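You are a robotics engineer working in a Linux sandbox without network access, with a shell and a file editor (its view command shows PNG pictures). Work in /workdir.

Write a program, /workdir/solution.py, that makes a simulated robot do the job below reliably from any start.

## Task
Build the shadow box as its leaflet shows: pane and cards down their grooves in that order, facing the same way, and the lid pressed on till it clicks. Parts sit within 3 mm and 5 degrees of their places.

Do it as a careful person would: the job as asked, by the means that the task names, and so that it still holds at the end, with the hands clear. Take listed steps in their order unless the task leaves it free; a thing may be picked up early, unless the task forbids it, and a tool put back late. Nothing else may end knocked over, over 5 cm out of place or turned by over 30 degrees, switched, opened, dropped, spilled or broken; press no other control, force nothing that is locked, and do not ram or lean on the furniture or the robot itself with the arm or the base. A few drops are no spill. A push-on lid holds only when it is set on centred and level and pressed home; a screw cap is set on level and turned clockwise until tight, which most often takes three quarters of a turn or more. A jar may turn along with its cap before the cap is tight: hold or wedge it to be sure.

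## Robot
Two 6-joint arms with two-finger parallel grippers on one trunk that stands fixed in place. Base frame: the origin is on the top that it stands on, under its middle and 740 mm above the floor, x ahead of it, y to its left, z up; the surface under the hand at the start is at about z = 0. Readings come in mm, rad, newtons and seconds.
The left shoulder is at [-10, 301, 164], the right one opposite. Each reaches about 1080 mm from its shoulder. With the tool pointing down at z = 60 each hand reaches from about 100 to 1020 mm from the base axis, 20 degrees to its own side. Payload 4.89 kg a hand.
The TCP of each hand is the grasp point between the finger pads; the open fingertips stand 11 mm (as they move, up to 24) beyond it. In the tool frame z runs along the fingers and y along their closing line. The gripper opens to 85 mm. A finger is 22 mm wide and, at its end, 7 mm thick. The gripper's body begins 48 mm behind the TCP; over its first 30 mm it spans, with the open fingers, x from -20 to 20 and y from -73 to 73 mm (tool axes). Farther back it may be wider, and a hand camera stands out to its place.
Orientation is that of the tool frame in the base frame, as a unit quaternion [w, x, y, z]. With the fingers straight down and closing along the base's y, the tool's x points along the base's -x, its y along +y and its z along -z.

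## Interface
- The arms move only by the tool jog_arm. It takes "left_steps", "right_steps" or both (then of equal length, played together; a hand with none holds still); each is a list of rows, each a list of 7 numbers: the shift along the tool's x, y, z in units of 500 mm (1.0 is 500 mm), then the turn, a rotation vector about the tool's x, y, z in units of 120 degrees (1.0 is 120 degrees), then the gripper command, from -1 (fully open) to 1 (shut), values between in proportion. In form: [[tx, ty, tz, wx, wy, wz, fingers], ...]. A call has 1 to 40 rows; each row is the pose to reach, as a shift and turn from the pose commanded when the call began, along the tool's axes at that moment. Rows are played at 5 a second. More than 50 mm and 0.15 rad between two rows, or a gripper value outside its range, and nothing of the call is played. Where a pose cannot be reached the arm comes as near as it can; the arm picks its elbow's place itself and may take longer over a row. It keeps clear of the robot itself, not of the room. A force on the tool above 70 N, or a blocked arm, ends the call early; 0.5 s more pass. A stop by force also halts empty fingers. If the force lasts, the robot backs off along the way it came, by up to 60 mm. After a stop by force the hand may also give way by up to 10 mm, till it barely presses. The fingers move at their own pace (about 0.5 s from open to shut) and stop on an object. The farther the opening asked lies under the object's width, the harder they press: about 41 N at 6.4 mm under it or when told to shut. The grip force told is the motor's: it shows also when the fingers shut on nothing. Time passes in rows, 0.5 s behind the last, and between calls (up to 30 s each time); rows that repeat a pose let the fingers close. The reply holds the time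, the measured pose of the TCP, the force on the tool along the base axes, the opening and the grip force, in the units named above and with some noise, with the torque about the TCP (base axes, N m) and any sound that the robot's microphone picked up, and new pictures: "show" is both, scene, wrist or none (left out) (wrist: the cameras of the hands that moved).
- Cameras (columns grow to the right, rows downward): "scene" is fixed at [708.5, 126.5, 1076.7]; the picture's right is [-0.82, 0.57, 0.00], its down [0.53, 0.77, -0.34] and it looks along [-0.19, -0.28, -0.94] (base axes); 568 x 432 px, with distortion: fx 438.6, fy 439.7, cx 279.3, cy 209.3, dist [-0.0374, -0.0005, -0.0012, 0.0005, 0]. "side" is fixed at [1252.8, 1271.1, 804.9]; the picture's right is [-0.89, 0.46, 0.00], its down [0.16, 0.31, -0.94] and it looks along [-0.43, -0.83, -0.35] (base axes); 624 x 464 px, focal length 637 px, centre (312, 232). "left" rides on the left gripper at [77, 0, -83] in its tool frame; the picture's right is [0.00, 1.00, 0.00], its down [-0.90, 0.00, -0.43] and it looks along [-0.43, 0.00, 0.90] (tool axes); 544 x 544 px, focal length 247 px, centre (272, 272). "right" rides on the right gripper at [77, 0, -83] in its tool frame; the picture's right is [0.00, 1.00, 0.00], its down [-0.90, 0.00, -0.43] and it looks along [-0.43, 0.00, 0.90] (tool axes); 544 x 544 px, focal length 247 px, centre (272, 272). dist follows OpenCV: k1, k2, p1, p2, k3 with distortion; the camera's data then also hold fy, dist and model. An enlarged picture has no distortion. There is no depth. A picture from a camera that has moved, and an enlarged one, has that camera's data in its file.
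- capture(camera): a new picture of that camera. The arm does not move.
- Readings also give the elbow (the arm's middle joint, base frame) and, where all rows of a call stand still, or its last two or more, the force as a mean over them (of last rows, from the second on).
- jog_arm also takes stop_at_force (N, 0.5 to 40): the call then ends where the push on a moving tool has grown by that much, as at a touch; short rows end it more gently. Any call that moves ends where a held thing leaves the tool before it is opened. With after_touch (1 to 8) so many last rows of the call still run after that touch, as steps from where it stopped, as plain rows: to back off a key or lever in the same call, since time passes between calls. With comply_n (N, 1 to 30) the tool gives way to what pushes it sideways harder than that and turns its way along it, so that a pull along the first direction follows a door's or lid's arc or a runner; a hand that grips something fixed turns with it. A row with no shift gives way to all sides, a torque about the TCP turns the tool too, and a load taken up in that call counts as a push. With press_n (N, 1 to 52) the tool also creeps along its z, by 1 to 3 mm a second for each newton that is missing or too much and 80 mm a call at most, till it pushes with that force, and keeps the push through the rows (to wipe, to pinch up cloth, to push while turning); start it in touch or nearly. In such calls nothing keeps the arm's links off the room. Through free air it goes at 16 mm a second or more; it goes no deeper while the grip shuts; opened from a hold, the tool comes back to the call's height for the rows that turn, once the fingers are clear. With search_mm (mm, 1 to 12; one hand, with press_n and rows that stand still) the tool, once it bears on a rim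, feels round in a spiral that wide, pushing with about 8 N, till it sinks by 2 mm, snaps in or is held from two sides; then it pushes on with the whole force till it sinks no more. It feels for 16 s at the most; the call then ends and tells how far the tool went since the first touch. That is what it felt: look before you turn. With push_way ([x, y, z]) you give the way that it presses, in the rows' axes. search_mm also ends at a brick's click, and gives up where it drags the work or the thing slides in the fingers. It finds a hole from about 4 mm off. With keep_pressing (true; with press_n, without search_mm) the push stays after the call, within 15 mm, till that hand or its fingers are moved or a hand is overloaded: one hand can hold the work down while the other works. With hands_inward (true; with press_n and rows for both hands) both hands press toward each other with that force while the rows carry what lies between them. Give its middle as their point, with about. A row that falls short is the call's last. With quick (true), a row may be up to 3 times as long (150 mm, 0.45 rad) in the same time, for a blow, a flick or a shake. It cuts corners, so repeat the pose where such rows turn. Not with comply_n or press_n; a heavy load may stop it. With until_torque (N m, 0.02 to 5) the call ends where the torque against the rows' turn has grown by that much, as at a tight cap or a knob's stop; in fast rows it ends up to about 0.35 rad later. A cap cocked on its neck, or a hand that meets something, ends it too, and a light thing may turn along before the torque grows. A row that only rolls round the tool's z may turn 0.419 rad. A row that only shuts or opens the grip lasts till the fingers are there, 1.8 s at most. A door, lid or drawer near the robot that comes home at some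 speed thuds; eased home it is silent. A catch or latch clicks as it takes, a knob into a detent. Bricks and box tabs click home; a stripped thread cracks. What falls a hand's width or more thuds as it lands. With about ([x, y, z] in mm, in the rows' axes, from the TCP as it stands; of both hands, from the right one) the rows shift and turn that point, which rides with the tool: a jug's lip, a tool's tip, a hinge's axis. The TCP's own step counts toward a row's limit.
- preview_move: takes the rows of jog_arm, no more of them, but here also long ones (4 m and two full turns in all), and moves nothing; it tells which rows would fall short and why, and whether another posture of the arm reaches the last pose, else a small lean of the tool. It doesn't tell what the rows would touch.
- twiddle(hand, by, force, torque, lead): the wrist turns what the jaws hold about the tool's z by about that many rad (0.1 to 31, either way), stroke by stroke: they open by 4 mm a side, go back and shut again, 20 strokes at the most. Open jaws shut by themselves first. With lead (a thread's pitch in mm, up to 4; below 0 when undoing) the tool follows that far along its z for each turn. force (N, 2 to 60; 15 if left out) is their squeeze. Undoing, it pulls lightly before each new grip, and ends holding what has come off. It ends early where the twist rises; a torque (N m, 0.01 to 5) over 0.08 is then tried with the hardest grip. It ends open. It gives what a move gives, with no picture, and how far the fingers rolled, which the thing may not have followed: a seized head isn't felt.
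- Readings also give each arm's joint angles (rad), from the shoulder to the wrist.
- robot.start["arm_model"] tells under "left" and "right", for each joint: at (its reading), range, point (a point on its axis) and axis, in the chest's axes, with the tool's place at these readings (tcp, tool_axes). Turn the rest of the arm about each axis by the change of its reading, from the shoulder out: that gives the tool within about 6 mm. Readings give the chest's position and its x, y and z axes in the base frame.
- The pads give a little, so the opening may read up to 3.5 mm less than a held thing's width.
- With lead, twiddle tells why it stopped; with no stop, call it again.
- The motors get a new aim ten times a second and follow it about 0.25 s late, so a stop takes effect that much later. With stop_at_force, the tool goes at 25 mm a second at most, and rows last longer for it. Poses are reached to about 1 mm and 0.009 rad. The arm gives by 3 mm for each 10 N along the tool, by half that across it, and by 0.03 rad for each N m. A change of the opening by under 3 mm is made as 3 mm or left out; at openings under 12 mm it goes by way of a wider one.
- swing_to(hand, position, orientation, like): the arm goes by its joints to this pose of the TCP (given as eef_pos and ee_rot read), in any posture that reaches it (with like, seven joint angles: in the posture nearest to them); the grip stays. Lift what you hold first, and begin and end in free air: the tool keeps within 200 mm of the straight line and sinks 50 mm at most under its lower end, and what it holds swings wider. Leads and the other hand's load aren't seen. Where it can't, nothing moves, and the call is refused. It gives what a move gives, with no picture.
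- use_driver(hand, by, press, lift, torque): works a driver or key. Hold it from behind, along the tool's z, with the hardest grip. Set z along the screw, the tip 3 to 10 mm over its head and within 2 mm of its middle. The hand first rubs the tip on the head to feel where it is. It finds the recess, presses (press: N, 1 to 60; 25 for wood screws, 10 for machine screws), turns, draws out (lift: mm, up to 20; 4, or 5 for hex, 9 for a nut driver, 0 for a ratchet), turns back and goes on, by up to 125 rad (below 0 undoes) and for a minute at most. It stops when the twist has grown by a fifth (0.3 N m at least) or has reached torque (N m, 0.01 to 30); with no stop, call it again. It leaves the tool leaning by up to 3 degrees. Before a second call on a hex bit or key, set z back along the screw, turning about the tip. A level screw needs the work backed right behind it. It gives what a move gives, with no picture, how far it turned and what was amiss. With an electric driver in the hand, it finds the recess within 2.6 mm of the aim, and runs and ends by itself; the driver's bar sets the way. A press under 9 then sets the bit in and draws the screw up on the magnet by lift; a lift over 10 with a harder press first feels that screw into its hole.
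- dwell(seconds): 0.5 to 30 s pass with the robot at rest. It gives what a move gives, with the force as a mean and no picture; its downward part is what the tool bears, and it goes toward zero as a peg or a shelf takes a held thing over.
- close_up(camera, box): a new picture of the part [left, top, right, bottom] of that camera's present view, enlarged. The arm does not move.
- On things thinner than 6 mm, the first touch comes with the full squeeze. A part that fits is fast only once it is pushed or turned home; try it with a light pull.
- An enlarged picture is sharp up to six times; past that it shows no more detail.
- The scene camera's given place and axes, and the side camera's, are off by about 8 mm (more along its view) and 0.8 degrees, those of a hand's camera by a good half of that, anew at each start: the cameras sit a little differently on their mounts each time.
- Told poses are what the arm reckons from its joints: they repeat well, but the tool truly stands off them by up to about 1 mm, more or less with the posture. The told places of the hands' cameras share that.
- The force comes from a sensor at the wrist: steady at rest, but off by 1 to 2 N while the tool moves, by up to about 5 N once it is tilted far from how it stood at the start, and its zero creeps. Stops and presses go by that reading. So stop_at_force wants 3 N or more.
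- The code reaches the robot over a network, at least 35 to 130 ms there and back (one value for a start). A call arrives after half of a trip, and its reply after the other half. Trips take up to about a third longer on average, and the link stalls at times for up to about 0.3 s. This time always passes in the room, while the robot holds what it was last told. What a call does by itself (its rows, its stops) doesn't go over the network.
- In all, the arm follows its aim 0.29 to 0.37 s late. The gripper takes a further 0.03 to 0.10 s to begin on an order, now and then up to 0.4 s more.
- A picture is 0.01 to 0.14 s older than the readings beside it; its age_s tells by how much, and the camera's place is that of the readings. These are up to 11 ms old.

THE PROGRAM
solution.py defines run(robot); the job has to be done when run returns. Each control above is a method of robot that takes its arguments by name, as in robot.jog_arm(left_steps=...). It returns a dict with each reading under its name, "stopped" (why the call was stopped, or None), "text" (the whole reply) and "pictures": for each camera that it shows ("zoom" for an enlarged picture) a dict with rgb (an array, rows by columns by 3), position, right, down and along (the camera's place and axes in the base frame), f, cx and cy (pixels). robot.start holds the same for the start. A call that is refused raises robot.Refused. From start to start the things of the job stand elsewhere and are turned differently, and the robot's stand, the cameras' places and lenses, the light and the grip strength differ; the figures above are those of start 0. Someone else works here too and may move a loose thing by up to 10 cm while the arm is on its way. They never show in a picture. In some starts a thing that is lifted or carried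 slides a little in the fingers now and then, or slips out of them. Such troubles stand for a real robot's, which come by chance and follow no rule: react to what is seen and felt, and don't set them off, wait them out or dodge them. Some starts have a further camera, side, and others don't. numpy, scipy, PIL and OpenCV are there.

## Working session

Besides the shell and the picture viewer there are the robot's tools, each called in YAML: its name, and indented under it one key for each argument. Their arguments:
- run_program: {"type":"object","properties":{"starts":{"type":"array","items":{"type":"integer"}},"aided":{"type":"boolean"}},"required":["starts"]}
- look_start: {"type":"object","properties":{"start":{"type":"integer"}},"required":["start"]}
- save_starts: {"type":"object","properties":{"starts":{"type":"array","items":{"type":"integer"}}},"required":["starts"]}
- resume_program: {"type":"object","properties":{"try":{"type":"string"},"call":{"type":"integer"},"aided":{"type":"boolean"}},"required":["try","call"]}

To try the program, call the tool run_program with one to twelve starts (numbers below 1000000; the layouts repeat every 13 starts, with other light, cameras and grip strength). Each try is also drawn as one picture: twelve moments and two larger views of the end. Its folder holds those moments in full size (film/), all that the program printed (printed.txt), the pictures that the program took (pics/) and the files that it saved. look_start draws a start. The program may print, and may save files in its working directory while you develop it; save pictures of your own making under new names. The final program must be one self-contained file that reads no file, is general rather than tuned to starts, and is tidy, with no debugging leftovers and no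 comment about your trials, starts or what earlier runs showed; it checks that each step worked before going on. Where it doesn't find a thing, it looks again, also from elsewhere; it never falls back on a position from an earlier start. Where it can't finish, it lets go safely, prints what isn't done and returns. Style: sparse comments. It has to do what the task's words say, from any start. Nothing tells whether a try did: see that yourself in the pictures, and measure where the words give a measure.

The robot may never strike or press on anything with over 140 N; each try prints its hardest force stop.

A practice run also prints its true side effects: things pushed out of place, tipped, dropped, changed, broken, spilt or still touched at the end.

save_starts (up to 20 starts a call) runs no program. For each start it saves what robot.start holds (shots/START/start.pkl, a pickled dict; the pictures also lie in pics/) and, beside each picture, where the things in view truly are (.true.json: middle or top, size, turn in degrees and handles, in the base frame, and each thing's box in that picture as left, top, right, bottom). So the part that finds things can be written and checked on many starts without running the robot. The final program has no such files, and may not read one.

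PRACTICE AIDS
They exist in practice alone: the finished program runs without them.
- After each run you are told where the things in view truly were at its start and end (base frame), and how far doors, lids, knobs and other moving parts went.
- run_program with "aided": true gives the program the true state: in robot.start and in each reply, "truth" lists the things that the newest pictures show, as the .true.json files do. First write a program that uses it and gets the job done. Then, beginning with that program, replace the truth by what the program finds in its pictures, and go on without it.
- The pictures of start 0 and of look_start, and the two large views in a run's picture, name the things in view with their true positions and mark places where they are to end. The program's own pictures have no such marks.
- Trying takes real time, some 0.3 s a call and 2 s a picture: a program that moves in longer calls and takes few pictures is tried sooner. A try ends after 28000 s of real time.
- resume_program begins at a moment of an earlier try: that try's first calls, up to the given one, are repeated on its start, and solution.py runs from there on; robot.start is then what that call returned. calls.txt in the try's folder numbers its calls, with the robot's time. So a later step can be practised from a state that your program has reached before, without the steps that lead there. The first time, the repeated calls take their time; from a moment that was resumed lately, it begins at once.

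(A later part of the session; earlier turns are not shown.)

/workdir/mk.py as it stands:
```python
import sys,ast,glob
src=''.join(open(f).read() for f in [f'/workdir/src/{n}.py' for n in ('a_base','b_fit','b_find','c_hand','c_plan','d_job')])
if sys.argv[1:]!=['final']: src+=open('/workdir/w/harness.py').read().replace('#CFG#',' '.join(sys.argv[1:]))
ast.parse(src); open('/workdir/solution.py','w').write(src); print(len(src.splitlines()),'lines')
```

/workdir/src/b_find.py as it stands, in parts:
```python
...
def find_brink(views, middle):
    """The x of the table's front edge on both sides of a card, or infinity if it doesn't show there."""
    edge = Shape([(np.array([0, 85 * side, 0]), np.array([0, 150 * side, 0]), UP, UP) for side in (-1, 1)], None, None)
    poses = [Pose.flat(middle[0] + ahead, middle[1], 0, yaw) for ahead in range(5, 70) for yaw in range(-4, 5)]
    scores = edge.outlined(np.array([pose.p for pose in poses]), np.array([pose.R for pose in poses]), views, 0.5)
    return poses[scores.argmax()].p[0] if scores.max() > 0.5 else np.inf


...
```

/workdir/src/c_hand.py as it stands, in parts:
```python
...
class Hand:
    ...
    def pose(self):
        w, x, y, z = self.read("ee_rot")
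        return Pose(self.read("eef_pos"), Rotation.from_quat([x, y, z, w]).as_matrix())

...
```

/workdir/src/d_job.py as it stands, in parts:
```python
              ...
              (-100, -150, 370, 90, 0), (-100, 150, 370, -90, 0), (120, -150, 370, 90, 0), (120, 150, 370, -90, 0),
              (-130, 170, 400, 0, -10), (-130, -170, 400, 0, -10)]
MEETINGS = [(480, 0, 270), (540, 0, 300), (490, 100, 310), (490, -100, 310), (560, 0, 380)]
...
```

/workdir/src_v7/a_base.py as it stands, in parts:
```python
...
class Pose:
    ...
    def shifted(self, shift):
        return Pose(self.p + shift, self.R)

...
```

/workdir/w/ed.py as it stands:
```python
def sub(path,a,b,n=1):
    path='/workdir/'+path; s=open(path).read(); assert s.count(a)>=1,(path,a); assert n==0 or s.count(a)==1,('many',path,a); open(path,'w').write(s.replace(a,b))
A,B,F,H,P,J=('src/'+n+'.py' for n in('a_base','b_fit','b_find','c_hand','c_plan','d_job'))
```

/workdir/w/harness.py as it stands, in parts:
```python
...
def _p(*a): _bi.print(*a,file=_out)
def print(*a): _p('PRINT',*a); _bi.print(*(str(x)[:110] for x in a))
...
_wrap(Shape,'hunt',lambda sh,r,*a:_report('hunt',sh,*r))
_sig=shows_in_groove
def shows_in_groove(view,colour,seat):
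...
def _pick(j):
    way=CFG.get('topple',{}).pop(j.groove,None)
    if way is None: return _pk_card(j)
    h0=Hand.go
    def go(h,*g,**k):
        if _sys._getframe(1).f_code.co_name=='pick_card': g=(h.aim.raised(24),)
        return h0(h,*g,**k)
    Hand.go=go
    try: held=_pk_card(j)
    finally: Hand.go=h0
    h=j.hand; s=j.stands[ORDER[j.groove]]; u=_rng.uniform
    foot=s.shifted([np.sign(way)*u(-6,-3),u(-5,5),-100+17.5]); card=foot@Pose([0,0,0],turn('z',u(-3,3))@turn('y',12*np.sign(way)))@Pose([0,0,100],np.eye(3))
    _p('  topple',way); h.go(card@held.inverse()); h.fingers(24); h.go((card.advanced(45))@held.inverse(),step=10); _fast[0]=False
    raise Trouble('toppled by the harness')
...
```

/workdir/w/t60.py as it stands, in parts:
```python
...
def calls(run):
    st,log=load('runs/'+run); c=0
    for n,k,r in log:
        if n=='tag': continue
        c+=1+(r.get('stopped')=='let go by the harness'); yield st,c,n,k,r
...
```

```bash
cd /workdir && export PYTHONPATH=$PYTHONPATH:w && python3 - <<'E'
import sys; sys.path.insert(0,'w')
from ed import *
sub(J,'''              (-130, 170, 400, 0, -10), (-130, -170, 400, 0, -10)]''','''              (-130, 170, 400, 0, -10), (-130, -170, 400, 0, -10), (-60, -170, 350, 90, -20), (-60, 170, 350, -90, -20),
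              (-200, 150, 340, 0, -25), (-200, -150, 340, 0, -25)]''')
sub('w/harness.py',"foot=s.shifted([np.sign(way)*u(-6,-3),","foot=s.shifted([np.sign(way)*(u(-6,-3) if abs(way)==1 else u(4,8)),")
sub('w/harness.py',"_sig=shows_in_groove","_fb=find_brink\ndef find_brink(*a):\n    r=_fb(*a); _p('  brink',r); return r\n_sig=shows_in_groove")
E
awk 'length>120{print FILENAME": "FNR}' src/*.py; python3 mk.py "CFG.update(topple={3:2,6:2},fast=True,goon=True,last=6)"
```

```text
1502 lines
```

run_program:
  starts: [209,210,216,211,220,212]
  aided: true

```text
start 209: the program ran to its end; ended at 1164 s after 467 calls; force stops 0; side effects: shadow pane on the floor; picture: runs/023_start209/film.png
truly, at the start (base frame, mm): shadow box frame middle [445.0, -50.0, 70.0], turned 90.0 degrees; white rimmed pane middle [571.0, 170.0, 59.0], turned 90.0 degrees; black scenery card middle [501.0, -270.0, 59.0], turned 90.0 degrees; purple scenery card middle [471.0, 170.0, 59.0], turned 90.0 degrees; blue scenery card middle [580.0, -270.0, 59.0], turned 90.0 degrees; teal scenery card middle [420.0, -270.0, 59.0], turned 90.0 degrees; pink scenery card middle [370.0, 170.0, 59.0], turned 90.0 degrees; yellow scenery card middle [341.0, -270.0, 59.0], turned 90.0 degrees; shadow box lid middle [601.0, -54.0, 26.0], turned -76.0 degrees; shadow box board middle [470.0, -50.0, 13.0], turned 90.0 degrees; shadow box leaflet middle [183.0, -120.0, 133.0], turned 89.0 degrees
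truly, at the end (base frame, mm): shadow box frame middle [445.0, -50.0, 70.0], turned 90.0 degrees; white rimmed pane middle [1100.0, 407.0, -739.0], turned -48.0 degrees; black scenery card middle [463.0, -51.0, 73.0], turned 90.0 degrees; purple scenery card middle [454.0, -50.0, 73.0], turned 90.0 degrees; blue scenery card middle [445.0, -50.0, 73.0], turned 90.0 degrees; teal scenery card middle [436.0, -51.0, 73.0], turned 90.0 degrees; pink scenery card middle [427.0, -52.0, 73.0], turned 90.0 degrees; yellow scenery card middle [418.0, -50.0, 73.0], turned 90.0 degrees; shadow box lid middle [601.0, -54.0, 26.0], turned -76.0 degrees
yellow: the left arm did not get through: stopped in row 7 (left hand): the held thing left the tool; the comm
blue: toppled by the harness
black: the left arm did not get through: stopped in row 7 (left hand): the held thing left the tool; the comma
pane: toppled by the harness
pane: the fingers shut on nothing
pane: the fingers shut on nothing
pane: the fingers shut on nothing
pane: the fingers shut on nothing
pane: the fingers shut on nothing
DEAD pane the pane piece could not be fitted

start 210: the program ran to its end; ended at 688 s after 259 calls; force stops 0; side effects: shadow pane on the floor; picture: runs/023_start210/film.png
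truly, at the start (base frame, mm): shadow box frame middle [445.0, -100.0, 70.0], turned 90.0 degrees; white rimmed pane middle [574.0, 97.0, 59.0], turned 90.0 degrees; black scenery card middle [502.0, -343.0, 59.0], turned 90.0 degrees; purple scenery card middle [474.0, 98.0, 59.0], turned 90.0 degrees; blue scenery card middle [581.0, -343.0, 59.0], turned 90.0 degrees; teal scenery card middle [421.0, -342.0, 59.0], turned 90.0 degrees; pink scenery card middle [373.0, 98.0, 59.0], turned 90.0 degrees; yellow scenery card middle [342.0, -342.0, 59.0], turned 90.0 degrees; shadow box lid middle [599.0, -148.0, 26.0], turned -60.0 degrees; shadow box leaflet middle [180.0, -116.0, 133.0], turned 88.0 degrees; shadow box board middle [472.0, -122.0, 13.0], turned 90.0 degrees
truly, at the end (base frame, mm): shadow box frame middle [445.0, -100.0, 70.0], turned 90.0 degrees; white rimmed pane middle [1282.0, 20.0, -739.0], turned -91.0 degrees; black scenery card middle [463.0, -99.0, 73.0], turned 90.0 degrees; purple scenery card middle [454.0, -100.0, 73.0], turned 90.0 degrees; blue scenery card middle [445.0, -99.0, 73.0], turned 90.0 degrees; teal scenery card middle [436.0, -100.0, 73.0], turned 90.0 degrees; pink scenery card middle [427.0, -100.0, 73.0], turned 90.0 degrees; yellow scenery card middle [418.0, -99.0, 73.0], turned 90.0 degrees; shadow box lid middle [599.0, -148.0, 26.0], turned -60.0 degrees
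blue: toppled by the harness
pane: toppled by the harness
DEAD pane the fingers can't get at a dropped piece where it lies

start 216: the program ran to its end; ended at 1484 s after 593 calls; force stops 0; side effects: shadow pane on the floor; shadow blue on the floor; picture: runs/023_start216/film.png
truly, at the start (base frame, mm): shadow box frame middle [445.0, 50.0, 70.0], turned 90.0 degrees; white rimmed pane middle [585.0, 287.0, 59.0], turned 90.0 degrees; black scenery card middle [515.0, -153.0, 59.0], turned 90.0 degrees; purple scenery card middle [485.0, 287.0, 59.0], turned 90.0 degrees; blue scenery card middle [594.0, -153.0, 59.0], turned 90.0 degrees; teal scenery card middle [434.0, -153.0, 59.0], turned 90.0 degrees; pink scenery card middle [384.0, 287.0, 59.0], turned 90.0 degrees; yellow scenery card middle [355.0, -153.0, 59.0], turned 90.0 degrees; shadow box lid middle [591.0, 23.0, 26.0], turned 87.0 degrees
truly, at the end (base frame, mm): shadow box frame middle [444.0, 52.0, 70.0], turned 90.0 degrees; white rimmed pane middle [600.0, 412.0, -739.0], turned 166.0 degrees; black scenery card middle [462.0, 51.0, 73.0], turned 90.0 degrees; purple scenery card middle [453.0, 52.0, 73.0], turned 90.0 degrees; blue scenery card middle [865.0, -96.0, -739.0], turned 58.0 degrees; teal scenery card middle [435.0, 52.0, 73.0], turned 90.0 degrees; pink scenery card middle [427.0, 50.0, 73.0], turned 90.0 degrees; yellow scenery card middle [417.0, 52.0, 73.0], turned 90.0 degrees; shadow box lid middle [590.0, 24.0, 26.0], turned 87.0 degrees
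pink: the right arm did not get through: stopped in row 10 (right hand): the held thing left the tool; the com
pink: the left arm did not get through: stopped in row 6 (left hand): the held thing left the tool; the comman
blue: toppled by the harness
DEAD blue a dropped piece was not found
black: the right arm did not get through: stopped in row 10 (right hand): the held thing left the tool; the co
black: it does not go into its groove
pane: toppled by the harness
pane: the fingers shut on nothing
pane: the fingers shut on nothing
pane: the fingers shut on nothing
pane: the fingers shut on nothing
pane: the fingers shut on nothing
DEAD pane the pane piece could not be fitted

start 211: the program ran to its end; ended at 665 s after 254 calls; force stops 0; side effects: shadow pane on the floor; picture: runs/023_start211/film.png
truly, at the start (base frame, mm): shadow box frame middle [445.0, 100.0, 70.0], turned 90.0 degrees; white rimmed pane middle [572.0, 320.0, 59.0], turned 90.0 degrees; black scenery card middle [501.0, -120.0, 59.0], turned 90.0 degrees; purple scenery card middle [472.0, 320.0, 59.0], turned 90.0 degrees; blue scenery card middle [580.0, -120.0, 59.0], turned 90.0 degrees; teal scenery card middle [420.0, -120.0, 59.0], turned 90.0 degrees; pink scenery card middle [370.0, 320.0, 59.0], turned 90.0 degrees; yellow scenery card middle [341.0, -120.0, 59.0], turned 90.0 degrees; shadow box lid middle [583.0, 122.0, 26.0], turned -97.0 degrees; shadow box leaflet middle [178.0, -7.0, 133.0], turned 93.0 degrees; shadow box board middle [470.0, 100.0, 13.0], turned 90.0 degrees
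truly, at the end (base frame, mm): shadow box frame middle [445.0, 100.0, 70.0], turned 90.0 degrees; white rimmed pane middle [1234.0, 893.0, -739.0], turned -12.0 degrees; black scenery card middle [463.0, 100.0, 73.0], turned 90.0 degrees; purple scenery card middle [454.0, 100.0, 73.0], turned 90.0 degrees; blue scenery card middle [445.0, 100.0, 73.0], turned 90.0 degrees; teal scenery card middle [436.0, 100.0, 73.0], turned 90.0 degrees; pink scenery card middle [427.0, 100.0, 73.0], turned 90.0 degrees; yellow scenery card middle [418.0, 100.0, 73.0], turned 90.0 degrees; shadow box lid middle [583.0, 122.0, 26.0], turned -97.0 degrees
blue: toppled by the harness
pane: toppled by the harness
DEAD pane the fingers can't get at a dropped piece where it lies

start 220: the program ran to its end; ended at 1006 s after 380 calls; force stops 0; side effects: shadow pane on the floor; shadow blue on the floor; picture: runs/023_start220/film.png
truly, at the start (base frame, mm): shadow box frame middle [445.0, -100.0, 70.0], turned 90.0 degrees; white rimmed pane middle [582.0, 130.0, 59.0], turned 89.0 degrees; black scenery card middle [506.0, -309.0, 59.0], turned 89.0 degrees; purple scenery card middle [483.0, 132.0, 59.0], turned 89.0 degrees; blue scenery card middle [585.0, -310.0, 59.0], turned 89.0 degrees; teal scenery card middle [425.0, -307.0, 59.0], turned 89.0 degrees; pink scenery card middle [381.0, 133.0, 59.0], turned 89.0 degrees; yellow scenery card middle [346.0, -306.0, 59.0], turned 89.0 degrees; shadow box lid middle [614.0, -38.0, 26.0], turned 88.0 degrees; shadow box leaflet middle [175.0, -77.0, 133.0], turned 90.0 degrees
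truly, at the end (base frame, mm): shadow box frame middle [444.0, -100.0, 70.0], turned 90.0 degrees; white rimmed pane middle [762.0, 135.0, -739.0], turned 82.0 degrees; black scenery card middle [462.0, -100.0, 73.0], turned 90.0 degrees; purple scenery card middle [453.0, -101.0, 73.0], turned 90.0 degrees; blue scenery card middle [687.0, -275.0, -739.0], turned 60.0 degrees; teal scenery card middle [436.0, -99.0, 73.0], turned 90.0 degrees; pink scenery card middle [426.0, -101.0, 73.0], turned 90.0 degrees; yellow scenery card middle [417.0, -100.0, 73.0], turned 90.0 degrees; shadow box lid middle [614.0, -38.0, 26.0], turned 88.0 degrees
blue: toppled by the harness
DEAD blue a dropped piece was not found
pane: toppled by the harness
pane: the fingers shut on nothing
pane: the fingers shut on nothing
pane: the fingers shut on nothing
pane: the fingers shut on nothing
pane: the fingers shut on nothing
DEAD pane the pane piece could not be fitted

start 212: the program ran to its end; ended at 918 s after 348 calls; force stops 0; side effects: shadow pane on the floor; shadow blue on the floor; picture: runs/023_start212/film.png
truly, at the start (base frame, mm): shadow box frame middle [445.0, 50.0, 70.0], turned 90.0 degrees; white rimmed pane middle [579.0, 263.0, 59.0], turned 90.0 degrees; black scenery card middle [507.0, -176.0, 59.0], turned 90.0 degrees; purple scenery card middle [480.0, 264.0, 59.0], turned 90.0 degrees; blue scenery card middle [586.0, -177.0, 59.0], turned 90.0 degrees; teal scenery card middle [426.0, -176.0, 59.0], turned 90.0 degrees; pink scenery card middle [378.0, 264.0, 59.0], turned 90.0 degrees; yellow scenery card middle [347.0, -176.0, 59.0], turned 90.0 degrees; shadow box lid middle [581.0, 54.0, 26.0], turned 72.0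 degrees
truly, at the end (base frame, mm): shadow box frame middle [444.0, 50.0, 70.0], turned 90.0 degrees; white rimmed pane middle [777.0, 249.0, -739.0], turned 95.0 degrees; black scenery card middle [462.0, 49.0, 73.0], turned 90.0 degrees; purple scenery card middle [453.0, 50.0, 73.0], turned 90.0 degrees; blue scenery card middle [628.0, -181.0, -739.0], turned 97.0 degrees; teal scenery card middle [435.0, 50.0, 73.0], turned 90.0 degrees; pink scenery card middle [426.0, 50.0, 73.0], turned 90.0 degrees; yellow scenery card middle [417.0, 50.0, 73.0], turned 90.0 degrees; shadow box lid middle [581.0, 54.0, 26.0], turned 72.0 degrees
blue: toppled by the harness
DEAD blue a dropped piece was not found
pane: toppled by the harness
pane: the fingers shut on nothing
pane: the fingers shut on nothing
DEAD pane the fingers can't get at a dropped piece where it lies
```

```bash
cd /workdir && for r in 209 210 211; do echo "## $r"; sed -n '/== blue/,/== purple/p' runs/023_start$r/log.txt | grep -v 'chose\|slide\|strip' | cut -c1-190; done; sed -n '/== pane/,$p' runs/023_start209/log.txt | cut -c1-170 | head -30;  sed -n '/== pane/,$p' runs/023_start211/log.txt | cut -c1-170 | head -30
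```

```text
## 209
== blue 133 416 MB
  135 see_stand blue [ 580.  -270.8  108.7] -0.0 sure 0.64 err [ 1.3 -0.8 -0.3] -0.0 tilt 0
  139 grip left off [-1.2  0.8 -0. ] tilt 1 tip [ -0.1   0.1 -27. ] tool z [-0.0, -0.34, -0.94] grip 33.6 1.6
  topple 2
PRINT blue: toppled by the harness
  158 hunt blue [ 694.9 -266.9   11.7] -2.8 sure 0.55 err [-0.   0.6  0.8] -4.8 tilt 90
  164 hunt blue [ 695.  -267.2   11.3] -10.6 sure 0.67 err [0.  0.4 0. ] -12.6 tilt 90
  lies n [0.03, -0.0, -1.0] up [1.0, 0.03, 0.03] corners [13. 12.  9. 10.]
  brink 669.0394606070256
  shut 175 left [ 689.6 -202.1   22.3] [-0.18, -0.81, -0.56] F [2.1 2.1 5.7] open 15.6
  177 scooped left off [-2.2  0.9 -0.7] tilt 81 tip [ 0.  46.8 -9.2] tool z [-0.18, -0.79, -0.58] grip 34.6 2.1
  182 hunt blue [488.8  72.6 349.8] -0.0 sure 0.69 err [-0.  -0.2  0.5] -0.0 tilt 34
  shut 189 right [488.6  71.2 344.9] [-0.0, 0.7, -0.72] F [ 0.7 -1.6  1. ] open 1.6
  189 grip right off [ 0.   0.2 -0.5] tilt 34 tip [ -0.3   0.1 -26.9] tool z [-0.0, 0.7, -0.72] grip 34.1 1.6
  194 see_frame box frame [445.2 -49.6 129.9] -0.2 sure 0.63 err [ 0.2  0.4 -0.1] -0.2 tilt 0
  207 see_frame box frame [445.3 -49.7 129.7] -0.2 sure 0.66 err [ 0.3  0.3 -0.3] -0.2 tilt 0
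  end [0. 0. 3.] 90.0 0
== purple 210 463 MB
## 210
== blue 85 364 MB
  87 see_stand blue [ 580.7 -343.1  107.5] -0.5 sure 0.81 err [-0.2 -0.1 -1.5] -0.5 tilt 0
  90 grip left off [0.1 0.1 0. ] tilt 0 tip [ -0.2  24.9 -27. ] tool z [-0.0, -0.34, -0.94] grip 24.7 1.7
  topple 2
PRINT blue: toppled by the harness
  108 hunt blue [ 692.8 -344.2    9.5] 139.6 sure 0.48 err [-0.2 -0.3 -1. ] -38.4 tilt 90
  115 hunt blue [ 692.8 -344.     8.3] 133.9 sure 0.46 err [-0.2  0.1 -1.9] -44.1 tilt 90
  lies n [0.0, -0.01, -1.0] up [1.0, -0.04, 0.01] corners [10.  9.  8.  9.]
  brink 666.8132568568682
   [stop] 122 stopped in row 4 (left hand): the held thing left the tool; the commanded pose is now the  [691.6, -279.4, 19.5] [-0.1, 0.0, 3.9] [0.35, -0.13, 0.02]
   [stop] 123 stopped in row 5 (left hand): the force on the tool changed by as much as was asked; the c [692.6, -278.5, 16.7] [0.7, 1.2, 4.1] [0.27, -0.07, 0.0]
  shut 124 left [ 692.1 -278.6   18. ] [-0.24, -0.79, -0.56] F [-0.4  0.8  6.9] open 15.6
  126 scooped left off [-1.3 -2.4 -1.4] tilt 81 tip [ 0.  46.8 -9.2] tool z [-0.24, -0.77, -0.59] grip 26.4 2.0
  131 hunt blue [491.3  72.3 349.8] -0.3 sure 0.64 err [0.4 0.1 0.7] -0.3 tilt 32
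  shut 137 right [491.4  70.2 345.4] [0.0, 0.68, -0.73] F [-0.4  0.7 -0.2] open 1.7
  137 grip right off [-0.4 -0.1 -0.7] tilt 33 tip [  0.1   0.2 -26.2] tool z [0.0, 0.68, -0.73] grip 24.9 1.7
  142 see_frame box frame [444.9 -99.2 129.6] -0.2 sure 0.71 err [-0.1  0.8 -0.4] -0.2 tilt 0
  149 see_frame box frame [444.9 -99.4 129.7] -0.2 sure 0.76 err [-0.1  0.6 -0.3] -0.2 tilt 0
  end [0. 1. 3.] 90.0 0
== purple 152 446 MB
## 211
== blue 82 366 MB
  85 see_stand blue [ 579.8 -120.7  108.4] 0.0 sure 0.59 err [ 1.1 -0.7 -0.6] 0.0 tilt 0
  94 grip right off [-1.   0.7 -0. ] tilt 1 tip [ -0.    0.3 -27.4] tool z [-0.01, -0.17, -0.98] grip 22.9 2.0
  topple 2
PRINT blue: toppled by the harness
  113 hunt blue [ 696.1 -122.5   11.5] 3.3 sure 0.66 err [0.1 0.4 0.1] 3.3 tilt 90
  120 hunt blue [ 696.  -122.3   10.6] 5.2 sure 0.85 err [ 0.   0.6 -0.2] 5.2 tilt 90
  lies n [0.02, 0.0, -1.0] up [1.0, 0.0, 0.02] corners [12. 12. 10. 10.]
  brink 669.0308275919372
  shut 128 left [692.4 -57.7  19.7] [-0.2, -0.79, -0.57] F [ 1.2 -1.   5.2] open 16.4
  130 scooped left off [-2.2  0.2 -0.3] tilt 81 tip [ 0.  46.8 -9.2] tool z [-0.19, -0.78, -0.6] grip 24.3 2.0
  135 hunt blue [480.5 -25.9 310.2] -0.2 sure 0.71 err [-0.4  0.2 -0.1] -0.2 tilt 34
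  shut 139 right [480.3 -27.6 305.3] [0.0, 0.7, -0.71] F [-1.8  0.9 -0.4] open 1.6
  139 grip right off [ 0.4 -0.2  0.1] tilt 34 tip [ -0.2   0.1 -26.7] tool z [0.0, 0.7, -0.71] grip 22.9 1.6
  144 see_frame box frame [444.6 100.1 129. ] 0.0 sure 0.82 err [-0.4  0.1 -1. ] 0.0 tilt 0
  153 see_frame box frame [444.8 100.2 128.8] -0.1 sure 0.76 err [-0.2  0.2 -1.2] -0.1 tilt 0
  end [0. 0. 3.] 90.0 0
== purple 156 457 MB
== pane 302 465 MB
  chose left 90 [-0.  -4.2 -3.4] room 93
  305 see_stand pane [573.  170.  108.5] 0.0 sure 0.54 err [ 0.7  0.  -0.4] 0.0 tilt 2
  311 grip left off [-0.8 -0.   0. ] tilt 0 tip [ -0.2   0.1 -27.7] tool z [0.0, 0.18, -0.98] grip 34.0 2.1
  topple 2
   [heard] 315 thud, thud
PRINT pane: toppled by the harness
  330 hunt pane [656.9 283.5 103.7] -0.0 sure 0.34 err [-437.7 -115.8  793.6] -42.0 tilt 90
  337 hunt pane [677.2 294.3  94. ] -0.0 sure 0.46 err [-427.2 -123.6  784.4] -42.0 tilt 90
  lies n [1.0, -0.0, -0.09] up [0.09, 0.22, 0.97] corners [109.  79. -18.  12.]
PRINT pane: the fingers shut on nothing
  356 hunt pane [667.7 234.2 100.9] 0.7 sure 0.33 err [-431.7 -174.6  789.9] -41.3 tilt 90
  363 hunt pane [679.3 222.2  95.9] -0.0 sure 0.38 err [-425.9 -184.9  785.2] -42.0 tilt 90
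  lies n [0.99, -0.0, -0.1] up [0.1, 0.0, 0.99] corners [96. 96. -4. -3.]
PRINT pane: the fingers shut on nothing
  386 hunt pane [670.  255.9  46.2] 0.2 sure 0.31 err [-430.2 -103.6  800.9] -41.8 tilt 90
  393 hunt pane [676.1 241.4  66.9] 0.1 sure 0.42 err [-424.  -115.6  806.1] -41.9 tilt 90
  lies n [0.99, 0.0, -0.11] up [-0.0, 1.0, 0.0] corners [137.  -2.  -3. 137.]
PRINT pane: the fingers shut on nothing
  421 hunt pane [669.4 220.8  99.5] -0.3 sure 0.27 err [-430.2 -187.5  788.6] -42.3 tilt 90
  428 hunt pane [679.4 210.5  97.3] 0.1 sure 0.49 err [-426.  -196.8  786.6] -41.9 tilt 90
  lies n [0.99, 0.0, -0.11] up [0.11, 0.01, 0.99] corners [98. 97. -2. -2.]
PRINT pane: the fingers shut on nothing
  447 hunt pane [667.7 298.6  99.1] -0.2 sure 0.33 err [-431.9  -95.1  789.9] -42.2 tilt 90
  454 hunt pane [679.2 326.7 100.4] 0.3 sure 0.36 err [-426.   -76.5  789.8] -41.7 tilt 90
  lies n [0.99, 0.0, -0.1] up [0.1, -0.08, 0.99] corners [ 95. 106.   7.  -4.]
PRINT pane: the fingers shut on nothing
PRINT DEAD pane the pane piece could not be fitted
  end [ 655.  457. -809.] -48.0 90
END 467 472 MB
== pane 189 457 MB
  chose left 90 [-0.  -4.2 -3.4] room 28
  191 see_stand pane [572.6 319.6 108. ] 0.1 sure 0.56 err [-1.  -0.4 -1. ] 0.1 tilt 2
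  194 grip left off [0.  0.4 0. ] tilt 0 tip [  0.    0.2 -26.6] tool z [-0.0, 0.17, -0.98] grip 23.2 2.0
  topple 2
   [heard] 198 thud
PRINT pane: toppled by the harness
   [heard] 199 thud
  213 hunt pane [659.9 482.1  73.7] 0.7 sure 0.32 err [-573.4 -460.9  811. ] -77.3 tilt 90
  219 hunt pane [675.8 510.9  71.9] 0.4 sure 0.27 err [-558.3 -431.9  806.2] -77.6 tilt 90
  226 hunt pane [652.4 466.   99.9] 0.5 sure 0.27 err [-573.8 -428.1  789.5] -77.5 tilt 90
  232 hunt pane [636.7 494.7  95.6] 0.0 sure 0.24 err [-581.1 -398.2  787.3] -78.0 tilt 90
  239 hunt pane [228.8 -14.8  89.6] 2.8 sure 0.37 err [-983.  -906.8  783.8] -75.2 tilt 90
  247 hunt pane [222.6 -18.8  83.4] -6.7 sure 0.23 err [-990.  -907.4  777.4] -84.7 tilt 90
  lies n [0.89, 0.05, 0.45] up [-0.45, -0.01, 0.89] corners [90. 89. -0.  1.]
PRINT DEAD pane the fingers can't get at a dropped piece where it lies
  end [ 789.  793. -809.] -12.0 90
END 254 457 MB
```

```bash
cd /workdir && sed -n '/== yellow/,/== pink/p' runs/023_start209/log.txt | grep -v 'chose\|slide\|strip' | cut -c1-190; sed -n '/== black/,/== pane/p' runs/023_start209/log.txt | grep -v 'chose\|slide\|strip' | cut -c1-190;  sed -n '/== pink/,/== teal/p;/== black/,/== pane/p' runs/023_start216/log.txt | grep -v 'chose\|strip' | cut -c1-190
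```

```text
== yellow 28 364 MB
  39 grip left off [ 0.  0. -0.] tilt 1 tip [ -0.    0.2 -27.1] tool z [-0.0, -0.18, -0.98] grip 34.1 2.1
   [stop] 40 stopped in row 7 (left hand): the held thing left the tool; the commanded pose is now the  [341.2, -265.6, 222.1] [0.2, 0.0, -0.2] [-0.02, 0.01, 0.0]
PRINT yellow: the left arm did not get through: stopped in row 7 (left hand): the held thing left the tool; the commanded pose is now the measured one
  55 hunt yellow [ 340.6 -275.4   19.6] -0.5 sure 0.47 err [ 0.5 -0.7  1. ] 0.5 tilt 8
  61 hunt yellow [ 340.5 -275.2   18.9] -0.7 sure 0.75 err [ 0.4 -0.3  0.4] 0.3 tilt 8
  lies n [1.0, -0.01, 0.02] up [-0.02, -0.14, 0.99] corners [108. 128.  29.   9.]
  61 see_stand teal [ 420.3 -270.2  108.8] -0.0 sure 0.64 err [ 0.4 -0.2 -0.2] -0.0 tilt 0
  65 grip right off [-0.4  0.3 -0.4] tilt 8 tip [  0.2  -0.3 -27. ] tool z [0.02, -0.21, -0.98] grip 34.4 2.1
  68 see_frame box frame [445.3 -50.1 129.7] -0.1 sure 0.52 err [ 0.3 -0.1 -0.3] -0.1 tilt 0
  76 see_frame box frame [445.4 -50.  129.7] -0.1 sure 0.71 err [ 0.4 -0.  -0.3] -0.1 tilt 0
  end [-27.   0.   3.] 90.0 0
== pink 79 416 MB
== black 234 463 MB
  239 grip left off [-1. -0.  0.] tilt 1 tip [ -0.6   0.3 -27. ] tool z [-0.0, -0.18, -0.98] grip 34.2 1.6
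   [stop] 240 stopped in row 7 (left hand): the held thing left the tool; the commanded pose is now the  [502.1, -266.1, 227.9] [0.4, 0.4, 0.0] [-0.07, 0.03, 0.0]
PRINT black: the left arm did not get through: stopped in row 7 (left hand): the held thing left the tool; the commanded pose is now the measured one
  255 hunt black [ 499.8 -270.6   25.3] -104.8 sure 0.71 err [-0.2  0.4 -0.7] 75.2 tilt 90
  261 hunt black [ 499.7 -270.8   26. ] 155.6 sure 0.80 err [-0.3  0.2 -0.3] -24.4 tilt 90
  lies n [-0.0, 0.0, 1.0] up [-1.0, 0.0, -0.0] corners [25. 24. 25. 25.]
  shut 276 left [ 504.1 -196.2   41.3] [-0.51, -0.5, -0.7] F [0.8 0.4 3. ] open 8.7
  278 scooped left off [ 3.9 -4.6  2. ] tilt 121 tip [  0.   62.9 -92.9] tool z [-0.5, -0.5, -0.71] grip 34.6 2.1
  284 hunt black [489.8  55.3 316.1] 0.1 sure 0.65 err [-0.2 -0.   0.6] 0.1 tilt 77
  shut 287 right [489.6  59.4 319.3] [-0.0, 0.92, -0.39] F [ 0.4 -1.4  0.8] open 1.6
  287 grip right off [ 0.2  0.  -0.6] tilt 77 tip [ -0.3  -0.1 -26.9] tool z [-0.0, 0.92, -0.39] grip 33.4 1.6
  292 see_frame box frame [445.2 -50.  129.8] -0.1 sure 0.73 err [ 0.2 -0.  -0.2] -0.1 tilt 0
  299 see_frame box frame [445.2 -49.9 129.6] -0.1 sure 0.66 err [ 0.2  0.1 -0.4] -0.1 tilt 0
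  end [18. -1.  3.] 90.0 0
== pane 302 465 MB
== pink 44 360 MB
  49 grip right off [-1.  0. -0.] tilt 1 tip [  0.1   0.1 -26.6] tool z [0.01, 0.17, -0.98] grip 27.9 1.5
   [stop] 50 stopped in row 10 (right hand): the held thing left the tool; the commanded pose is now th [383.8, 282.6, 258.0] [0.0, -0.5, -0.2] [0.06, 0.01, -0.02]
   [heard] 50 thud
PRINT pink: the right arm did not get through: stopped in row 10 (right hand): the held thing left the tool; the commanded pose is now the measured one
  65 hunt pink [388.  284.1 109.1] 0.0 sure 0.54 err [-0.6  1.1  0.1] 0.0 tilt 3
  71 hunt pink [388.1 283.9 108.9] 0.1 sure 0.76 err [-0.5  1.   0. ] 0.1 tilt 3
  lies n [1.0, 0.0, -0.05] up [0.05, -0.0, 1.0] corners [109. 109.   9.   9.]
  71 see_stand purple [486.8 287.8 107.9] 0.2 sure 0.59 err [ 0.1  0.7 -1.1] 0.2 tilt 2
  75 grip left off [ 0.5 -1.  -0. ] tilt 3 tip [  0.2   0.1 -26.5] tool z [-0.05, 0.18, -0.98] grip 27.7 1.5
   [stop] 76 stopped in row 6 (left hand): the held thing left the tool; the commanded pose is now the  [387.6, 279.7, 213.9] [-0.1, 0.2, 0.0] [-0.02, 0.0, 0.0]
PRINT pink: the left arm did not get through: stopped in row 6 (left hand): the held thing left the tool; the commanded pose is now the measured one
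  90 hunt pink [383.1 283.  109.2] 0.0 sure 0.58 err [-0.   0.1  0.2] 0.0 tilt 0
  96 hunt pink [383.1 283.1 108.9] 0.1 sure 0.78 err [ 0.   0.2 -0.1] 0.1 tilt 0
  lies n [1.0, 0.0, -0.0] up [0.0, -0.0, 1.0] corners [109. 109.   9.   9.]
  96 see_stand purple [486.4 287.6 108.5] 0.1 sure 0.74 err [-0.2  0.6 -0.5] 0.1 tilt 2
  100 grip left off [-0.  -0.2  0.1] tilt 0 tip [  0.2  -0.1 -26.3] tool z [0.0, 0.18, -0.98] grip 28.1 1.5
  103 see_frame box frame [445.1  50.4 129.4] 0.0 sure 0.67 err [ 0.1  0.4 -0.6] 0.0 tilt 0
  104 slide left off [ 0.7 -1.3 -5.8] tilt 2 tip [  0.2  -0.1 -26.3] tool z [0.0, 0.18, -0.98] grip 28.5 2.0
   [stop] 105 stopped in row 13 (left hand): the force on the tool changed by as much as was asked; the  [427.9, 46.3, 229.7] [0.1, -0.2, 1.2] [0.03, 0.02, 0.02]
  108 see_frame box frame [445.1  50.5 129.6] 0.1 sure 0.77 err [ 0.1  0.5 -0.4] 0.1 tilt 0
  109 slide left off [-0.1 -1.5 -5.5] tilt 2 tip [  0.2  -0.1 -26.3] tool z [0.0, 0.18, -0.98] grip 28.1 2.0
   [stop] 110 stopped in row 14 (left hand): the force on the tool changed by as much as was asked; the  [427.7, 47.3, 228.7] [0.7, 0.5, 1.2] [-0.03, 0.1, 0.04]
  113 see_frame box frame [445.   50.1 129.5] 0.0 sure 0.71 err [ 0.   0.1 -0.5] 0.0 tilt 0
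  120 slide left off [-0.2 -1.1 -6.4] tilt 2 tip [  0.2  -0.1 -26.3] tool z [0.0, 0.18, -0.98] grip 28.1 2.0
   [stop] 121 stopped in row 12 (left hand): the force on the tool changed by as much as was asked; the  [427.1, 44.4, 230.4] [-0.1, -0.1, 1.5] [-0.07, 0.0, 0.0]
  124 see_frame box frame [445.2  50.3 129.6] 0.1 sure 0.76 err [ 0.2  0.3 -0.4] 0.1 tilt 0
  125 slide left off [ 0.5 -2.2 -6.1] tilt 2 tip [  0.2  -0.1 -26.3] tool z [0.0, 0.18, -0.98] grip 27.6 2.0
  131 see_frame box frame [444.9  51.1 129.6] -0.1 sure 0.77 err [-0.1  0.1 -0.4] -0.1 tilt 0
  end [-18.  -2.   3.] 90.0 0
== teal 134 415 MB
== black 269 421 MB
  273 grip right off [-1. -0.  0.] tilt 0 tip [ -0.4   0.1 -26.6] tool z [-0.0, 0.17, -0.99] grip 27.9 1.5
   [stop] 274 stopped in row 10 (right hand): the held thing left the tool; the commanded pose is now th [514.7, -157.3, 257.4] [0.2, -0.3, 0.3] [0.03, 0.07, 0.0]
   [heard] 274 thud
PRINT black: the right arm did not get through: stopped in row 10 (right hand): the held thing left the tool; the commanded pose is now the measured one
  289 hunt black [ 514.6 -171.2  120.1] -1.9 sure 0.41 err [-0.8  0.4  2.6] 0.1 tilt 8
  296 hunt black [ 514.2 -171.   117.1] -2.0 sure 0.77 err [-0.7  0.5 -0.3] -0.0 tilt 8
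  lies n [1.0, -0.04, -0.0] up [-0.0, -0.15, 0.99] corners [107. 128.  29.   8.]
  300 grip right off [ 0.7 -0.5  0.3] tilt 8 tip [  0.5   0.1 -26.7] tool z [0.01, 0.32, -0.95] grip 28.2 1.5
  303 see_frame box frame [445.1  49.9 130.4] -0.4 sure 0.69 err [ 0.1 -1.1  0.4] -0.4 tilt 0
  304 slide right off [-0.1  0.6 -9. ] tilt 3 tip [  0.5   0.1 -26.7] tool z [0.0, 0.18, -0.98] grip 28.1 2.0
   [stop] 305 stopped in row 13 (right hand): the force on the tool changed by as much as was asked; the [463.8, 45.1, 230.8] [0.2, -0.4, 0.3] [0.01, 0.07, 0.02]
  308 see_frame box frame [445.1  49.9 130.4] -0.4 sure 0.70 err [ 0.1 -1.1  0.4] -0.4 tilt 0
  310 slide right off [-0.1  0.8 -8.8] tilt 2 tip [  0.5   0.1 -26.7] tool z [0.01, 0.17, -0.99] grip 28.2 2.0
   [stop] 311 stopped in row 11 (right hand): the force on the tool changed by as much as was asked; the [463.5, 46.6, 232.0] [-0.2, -0.5, 0.4] [-0.04, 0.01, 0.01]
  314 see_frame box frame [445.1  49.9 130.4] -0.4 sure 0.69 err [ 0.1 -1.1  0.4] -0.4 tilt 0
  317 slide right off [ 0.   2.7 -9.6] tilt 6 tip [  0.5   0.1 -26.7] tool z [0.0, 0.18, -0.98] grip 28.1 2.0
   [stop] 318 stopped in row 14 (right hand): the force on the tool changed by as much as was asked; the [463.5, 44.0, 229.2] [0.0, -0.1, 0.7] [0.1, 0.03, 0.01]
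  321 see_frame box frame [445.2  50.  130.3] -0.3 sure 0.68 err [ 0.2 -1.   0.3] -0.3 tilt 0
  322 slide right off [-0.2  2.9 -9.1] tilt 5 tip [  0.5   0.1 -26.7] tool z [0.0, 0.16, -0.99] grip 28.5 2.0
   [stop] 323 stopped in row 13 (right hand): the force on the tool changed by as much as was asked; the [464.0, 49.5, 230.4] [0.1, -0.6, 1.1] [0.1, 0.06, 0.03]
  326 see_frame box frame [444.9  50.5 129.9] -0.4 sure 0.71 err [-0.1 -0.5 -0.1] -0.4 tilt 0
  327 slide right off [ 0.   4.8 -9.8] tilt 10 tip [  0.5   0.1 -26.7] tool z [0.01, 0.17, -0.98] grip 28.5 2.0
   [stop] 328 stopped in row 17 (right hand): the force on the tool changed by as much as was asked; the [463.8, 43.2, 224.8] [-0.3, 0.0, 1.4] [0.02, 0.0, -0.01]
  331 see_frame box frame [445.3  49.9 130.4] -0.3 sure 0.72 err [ 0.3 -1.1  0.4] -0.3 tilt 0
  334 slide right off [-0.2  3.9 -8.7] tilt 10 tip [  0.5   0.1 -26.7] tool z [0.01, 0.17, -0.99] grip 28.7 2.0
   [stop] 335 stopped in row 16 (right hand): the force on the tool changed by as much as was asked; the [464.1, 51.0, 226.1] [0.1, -0.4, 1.2] [0.05, 0.05, 0.02]
  338 see_frame box frame [445.2  50.7 129.7] -0.4 sure 0.75 err [ 0.2 -0.3 -0.3] -0.4 tilt 0
  339 slide right off [-0.3  4.6 -8.8] tilt 10 tip [  0.5   0.1 -26.7] tool z [0.0, 0.17, -0.98] grip 28.7 2.0
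   [stop] 340 stopped in row 17 (right hand): the force on the tool changed by as much as was asked; the [463.6, 41.5, 224.1] [0.3, -0.5, 0.9] [0.02, 0.04, 0.01]
PRINT black: it does not go into its groove
   [stop] 348 stopped in row 10 (right hand): the force on the tool changed by as much as was asked; the [514.4, -174.0, 147.7] [0.0, -1.0, 0.4] [0.03, 0.07, 0.01]
  354 see_frame box frame [445.4  50.4 129.6] -0.2 sure 0.72 err [ 0.4 -0.6 -0.4] -0.2 tilt 0
  361 hunt black [ 409.9 -145.7   26.2] 139.2 sure 0.62 err [-1.2  0.6 -0.3] -37.8 tilt 90
  368 hunt black [ 410.2 -145.8   26.3] 120.8 sure 0.66 err [-0.9  0.6  0.1] -56.2 tilt 90
  lies n [0.0, -0.01, 1.0] up [-1.0, 0.05, 0.0] corners [25. 26. 25. 25.]
  shut 381 right [ 413.4 -222.1   41. ] [0.03, 0.72, -0.69] F [-0.1 -2.6  4. ] open 9.7
  383 scooped right off [ 1.6  1.6 -1.1] tilt 89 tip [  0. -60.  -7.] tool z [0.03, 0.71, -0.71] grip 28.5 2.0
  388 hunt black [489.4 -67.2 345. ] 0.5 sure 0.82 err [-0.  -0.2 -0.5] 0.5 tilt 40
  shut 391 left [489.  -66.2 339.3] [0.01, -0.76, -0.65] F [ 1.1 -0.3  0.2] open 1.5
  391 grip left off [-1.   0.2  0.5] tilt 40 tip [ -0.4   0.2 -27.4] tool z [0.01, -0.76, -0.65] grip 27.5 1.5
  396 see_frame box frame [444.   51.3 129.3] 0.1 sure 0.73 err [ 0.  -0.7 -0.7] 0.1 tilt 0
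  400 slide left off [-0.1 -0.3  0.1] tilt 0 tip [ -0.4   0.2 -27.4] tool z [0.0, -0.17, -0.98] grip 27.7 1.5
  406 see_frame box frame [444.5  51.4 129.3] 0.1 sure 0.75 err [ 0.5 -0.6 -0.7] 0.1 tilt 0
  end [18. -1.  3.] 90.0 0
== pane 409 465 MB
```

```bash
cd /workdir && for f in runs/0{1,2}*/log.txt; do grep -q '  offset' $f && continue; awk -v f=${f:5:12} '/^==/{part=$2; n=0} / slide /{ s=$0; sub(/.*off \[/,"",s); split(s,a,/[] ]+/); k=(a[1]==""); x=a[1+k]; y=a[2+k]; z=a[3+k]; t=$0; sub(/.*tilt /,"",t); t=t+0; if((z<-2.5||z>2.5||t>=2||y>2||y<-2)&&n==0){n=1; print f,part,$1,"off",x,y,z,"tilt",t} }' $f; done; grep -c 'held thing left' runs/0{1,2}*/log.txt | grep -v ':0' | tr '\n' ' '
```

```text
011_start113 yellow slide off slide [ 0.1 tilt 0
011_start114 pink slide off slide [ 0.1 tilt 0
011_start114 teal slide off slide [-0.3 0.1 tilt 0
011_start114 blue slide off slide [ 0.5 tilt 0
011_start115 yellow slide off slide [-0.6 0.8 tilt 1
011_start115 pink slide off slide [ 1. tilt 0
011_start115 teal slide off slide [ 0.1 tilt 0
011_start115 purple slide off slide [ 0. tilt 0
011_start115 black slide off slide [ 3.1 tilt 2
011_start117 pink slide off slide [ 0.1 tilt 0
011_start117 teal slide off slide [-0.7 -0.1 tilt 0
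011_start117 blue slide off slide [0.8 0.8 tilt 0
011_start117 purple slide off slide [ 0. tilt 0
011_start117 black slide off slide [-0.3 0.8 tilt 0
011_start118 yellow slide off slide [ 0.3 tilt 0
011_start118 pink slide off slide [ 1. tilt 0
011_start118 blue slide off slide [1.2 0.3 tilt 0
011_start118 purple slide off slide [0.4 0.7 tilt 0
011_start118 black slide off slide [ 0.2 tilt 0
011_start119 yellow slide off slide [-0.1 0.6 tilt 0
011_start119 pink slide off slide [ 0.1 tilt 0
011_start119 blue slide off slide [-0. 0.9 tilt 0
011_start119 purple slide off slide [-0.7 -1. tilt 1
011_start119 black slide off slide [-0.2 0.2 tilt 0
011_start120 yellow slide off slide [0.2 0.1 tilt 0
011_start120 pink slide off slide [-0.4 0.2 tilt 0
011_start120 black slide off slide [ 0.1 tilt 0
011_start121 yellow slide off slide [ 0.3 tilt 0
011_start121 pink slide off slide [0.1 0.4 tilt 0
011_start121 blue slide off slide [ 0.1 tilt 0
011_start122 yellow slide off slide [-0.5 0.2 tilt 0
011_start122 pink slide off slide [-0.1 -0. tilt 0
011_start122 teal slide off slide [-0.7 -0.7 tilt 0
011_start122 blue slide off slide [-1.3 0. tilt 0
011_start122 purple slide off slide [-0.8 0.8 tilt 0
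011_start123 pink slide off slide [ 0.9 tilt 1
011_start123 teal slide off slide [-0.1 0. tilt 0
011_start123 blue slide off slide [ 0.6 tilt 0
011_start123 purple slide off slide [-0.1 -0.2 tilt 0
011_start123 black slide off slide [ 0.2 tilt 0
011_start124 yellow slide off slide [-0.3 0. tilt 0
011_start124 pink slide off slide [ 0.1 tilt 0
011_start124 teal slide off slide [ 0.3 tilt 1
011_start124 blue slide off slide [-0.1 -0.5 tilt 0
011_start124 purple slide off slide [ 0.1 tilt 0
015_start129 lid 52 off 0.8 0.4 3.4 tilt 7
018_start201 teal 43 off 13.4 -220.8 -167.3 tilt 90
020_start215 yellow 86 off -0.3 0.5 0.5 tilt 180
020_start215 pink 179 off 0.3 2.4 -3.8 tilt 2
022_start209 pink 161 off -0.3 0.8 -4.5 tilt 3
022_start220 yellow 109 off -0.1 -1.5 -3.9 tilt 1
023_start209 pink 93 off -0.6 -0.9 -4.2 tilt 1
023_start216 pink 104 off 0.7 -1.3 -5.8 tilt 2
023_start216 black 304 off -0.1 0.6 -9. tilt 3
023_start220 teal 82 off -0. -0.2 -4.9 tilt 0
runs/011_start114/log.txt:1 runs/011_start120/log.txt:2 runs/013_start128/log.txt:2 runs/014_start129/log.txt:4 runs/020_start209/log.txt:2 runs/020_start220/log.txt:2 runs/021_start209/log.txt:4 runs/022_start209/log.txt:2 runs/022_start214/log.txt:4 runs/022_start220/log.txt:6 runs/023_start209/log.txt:4 runs/023_start210/log.txt:1 runs/023_start216/log.txt:6 
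```

```bash
cd /workdir && export PYTHONPATH=$PYTHONPATH:w && cat > w/t83.py <<'E'
from t60 import *
run,a,b,name=sys.argv[1],int(sys.argv[2]),int(sys.argv[3]),sys.argv[4]
for st,c,n,k,r in calls(run):
    if a<=c<=b and n=='jog_arm':
        side=[x for x in k if x.endswith('_steps')][0][:-6]
        class R: start=st
        h=Hand(R,side); h.reply=r
        t=r.get('truth') or []; t=t['things'] if isinstance(t,dict) else t
        o=[o for o in t if name in o['name']]
        if o: print(c,side,len(k[side+'_steps']),h.pose.p,'rel',(np.array(o[0]['centre'])-h.pose.p).round(1),'tilt',o[0]['tilt'],'T',r[side+'_wrist_torque'],r[side+'_opening'],(r['stopped'] or '')[:30])
E
python3 w/t83.py 023_start216 99 128 pink; python3 w/t83.py 023_start216 300 312 black
```

```text
99 left 4 [383.3 278.8 106.2] rel [ -0.3   4.2 -47.2] tilt 0 T [-0.02, -0.02, 0.03] 30.4 
100 left 4 [383.3 278.8 106.3] rel [ -0.3   4.2 -47.3] tilt 0 T [-0.07, -0.06, 0.01] 1.5 
101 left 13 [383.  279.1 329.8] rel [  0.    2.9 -53.8] tilt 2 T [-0.03, 0.01, 0.02] 2.0 
102 left 10 [427.7  45.8 272.9] rel [ -0.7   3.2 -52.9] tilt 2 T [-0.02, -0.04, 0.01] 2.0 
104 left 3 [427.6  45.9 241.2] rel [  0.4   3.1 -53.2] tilt 2 T [-0.06, -0.02, 0.02] 2.0 
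105 left 25 [427.9  46.3 229.7] rel [  0.1   2.7 -53.7] tilt 2 T [0.03, 0.02, 0.02] 2.0 stopped in row 13 (left hand):
106 left 4 [427.4  46.3 271.8] rel [ -0.4   2.7 -52.8] tilt 2 T [-0.05, 0.01, 0.02] 2.0 
107 left 2 [426.8  47.  271.8] rel [  0.2   3.  -53.8] tilt 2 T [-0.07, -0.01, 0.01] 2.0 
109 left 3 [427.3  47.2 240.9] rel [ -0.3   2.8 -52.9] tilt 2 T [-0.07, 0.01, 0.02] 2.0 
110 left 25 [427.7  47.3 228.7] rel [  0.3   2.7 -53.7] tilt 2 T [-0.03, 0.1, 0.04] 2.0 stopped in row 14 (left hand):
111 left 4 [426.8  48.  271.8] rel [  0.2   3.  -52.8] tilt 2 T [-0.04, 0.06, 0.02] 2.0 
112 left 2 [427.   44.7 271.8] rel [  0.    3.3 -53.8] tilt 2 T [-0.1, 0.04, 0.02] 2.0 
114 left 3 [427.2  45.1 241. ] rel [ -0.2   2.9 -54. ] tilt 2 T [-0.02, -0.03, 0.01] 2.0 
115 left 2 [427.1  45.1 241. ] rel [ -0.1   2.9 -53. ] tilt 2 T [0.0, 0.01, 0.02] 2.0 
116 left 2 [427.1  45.1 241.1] rel [ -0.1   2.9 -53.1] tilt 2 T [-0.01, 0.03, 0.02] 2.0 
117 left 2 [427.4  43.8 240.8] rel [ -0.4   3.2 -52.8] tilt 2 T [-0.02, -0.02, 0.01] 2.0 
118 left 2 [427.4  43.8 240.8] rel [ -0.4   3.2 -53.8] tilt 2 T [-0.01, -0.02, 0.01] 2.0 
119 left 2 [427.4  43.8 240.8] rel [ -0.4   3.2 -53.8] tilt 2 T [-0.01, -0.02, 0.01] 2.0 
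120 left 2 [427.4  43.8 240.8] rel [ -0.4   3.2 -53.8] tilt 2 T [-0.01, 0.03, 0.02] 2.0 
121 left 25 [427.1  44.4 230.4] rel [ -0.1   2.6 -53.4] tilt 3 T [-0.07, 0.0, 0.0] 2.0 stopped in row 12 (left hand):
122 left 4 [426.7  44.5 272.2] rel [  0.3   2.5 -53.2] tilt 2 T [-0.05, 0.02, 0.01] 2.0 
123 left 2 [427.7  48.9 271.8] rel [  0.3   3.1 -53.8] tilt 2 T [-0.02, -0.01, 0.0] 2.0 
125 left 3 [427.7  48.9 240.5] rel [  0.3   2.1 -53.5] tilt 2 T [-0.04, 0.11, 0.04] 2.0 
126 left 25 [427.7  48.8 212.5] rel [ -0.7   3.2 -53.5] tilt 2 T [-0.07, 0.01, 0.02] 2.0 
127 left 4 [427.5  48.4 157.6] rel [ -0.5   2.6 -53.6] tilt 2 T [-0.11, -0.02, 0.01] 2.0 
128 left 4 [428.2  49.2 157.7] rel [ -1.2  -0.2 -84.7] tilt 0 T [-0.01, -0.02, 0.02] 14.0 
300 right 4 [ 514.5 -174.5  113.5] rel [  0.5  10.5 -45.5] tilt 8 T [0.05, 0.06, 0.02] 1.5 
301 right 13 [ 514.4 -175.2  329.9] rel [ -0.4  11.2 -44.9] tilt 9 T [0.06, 0.1, 0.0] 1.5 
302 right 10 [463.4  46.9 272.2] rel [ -0.4   5.1 -56.2] tilt 3 T [0.01, 0.06, 0.02] 2.0 
304 right 3 [463.5  45.2 241.9] rel [ -0.5   4.8 -55.9] tilt 3 T [0.02, 0.07, 0.01] 2.0 
305 right 25 [463.8  45.1 230.8] rel [ -0.8   4.9 -55.8] tilt 2 T [0.01, 0.07, 0.02] 2.0 stopped in row 13 (right hand)
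306 right 4 [463.5  46.  272.8] rel [ -0.5   4.  -55.8] tilt 2 T [0.02, 0.04, -0.01] 2.0 
307 right 2 [463.2  47.4 272.7] rel [ -0.2   4.6 -55.7] tilt 2 T [0.0, 0.06, 0.0] 2.0 
309 right 3 [463.3  47.4 241.8] rel [ -0.3   4.6 -55.8] tilt 2 T [0.03, 0.02, 0.02] 2.0 
310 right 2 [463.2  47.3 241.8] rel [ -0.2   4.7 -55.8] tilt 2 T [0.03, 0.05, 0.02] 2.0 
311 right 25 [463.5  46.6 232. ] rel [ -0.5   4.4 -56. ] tilt 2 T [-0.04, 0.01, 0.01] 2.0 stopped in row 11 (right hand)
312 right 4 [464.   47.5 272.6] rel [ -1.    5.5 -55.6] tilt 2 T [0.01, 0.07, -0.01] 2.0 
```

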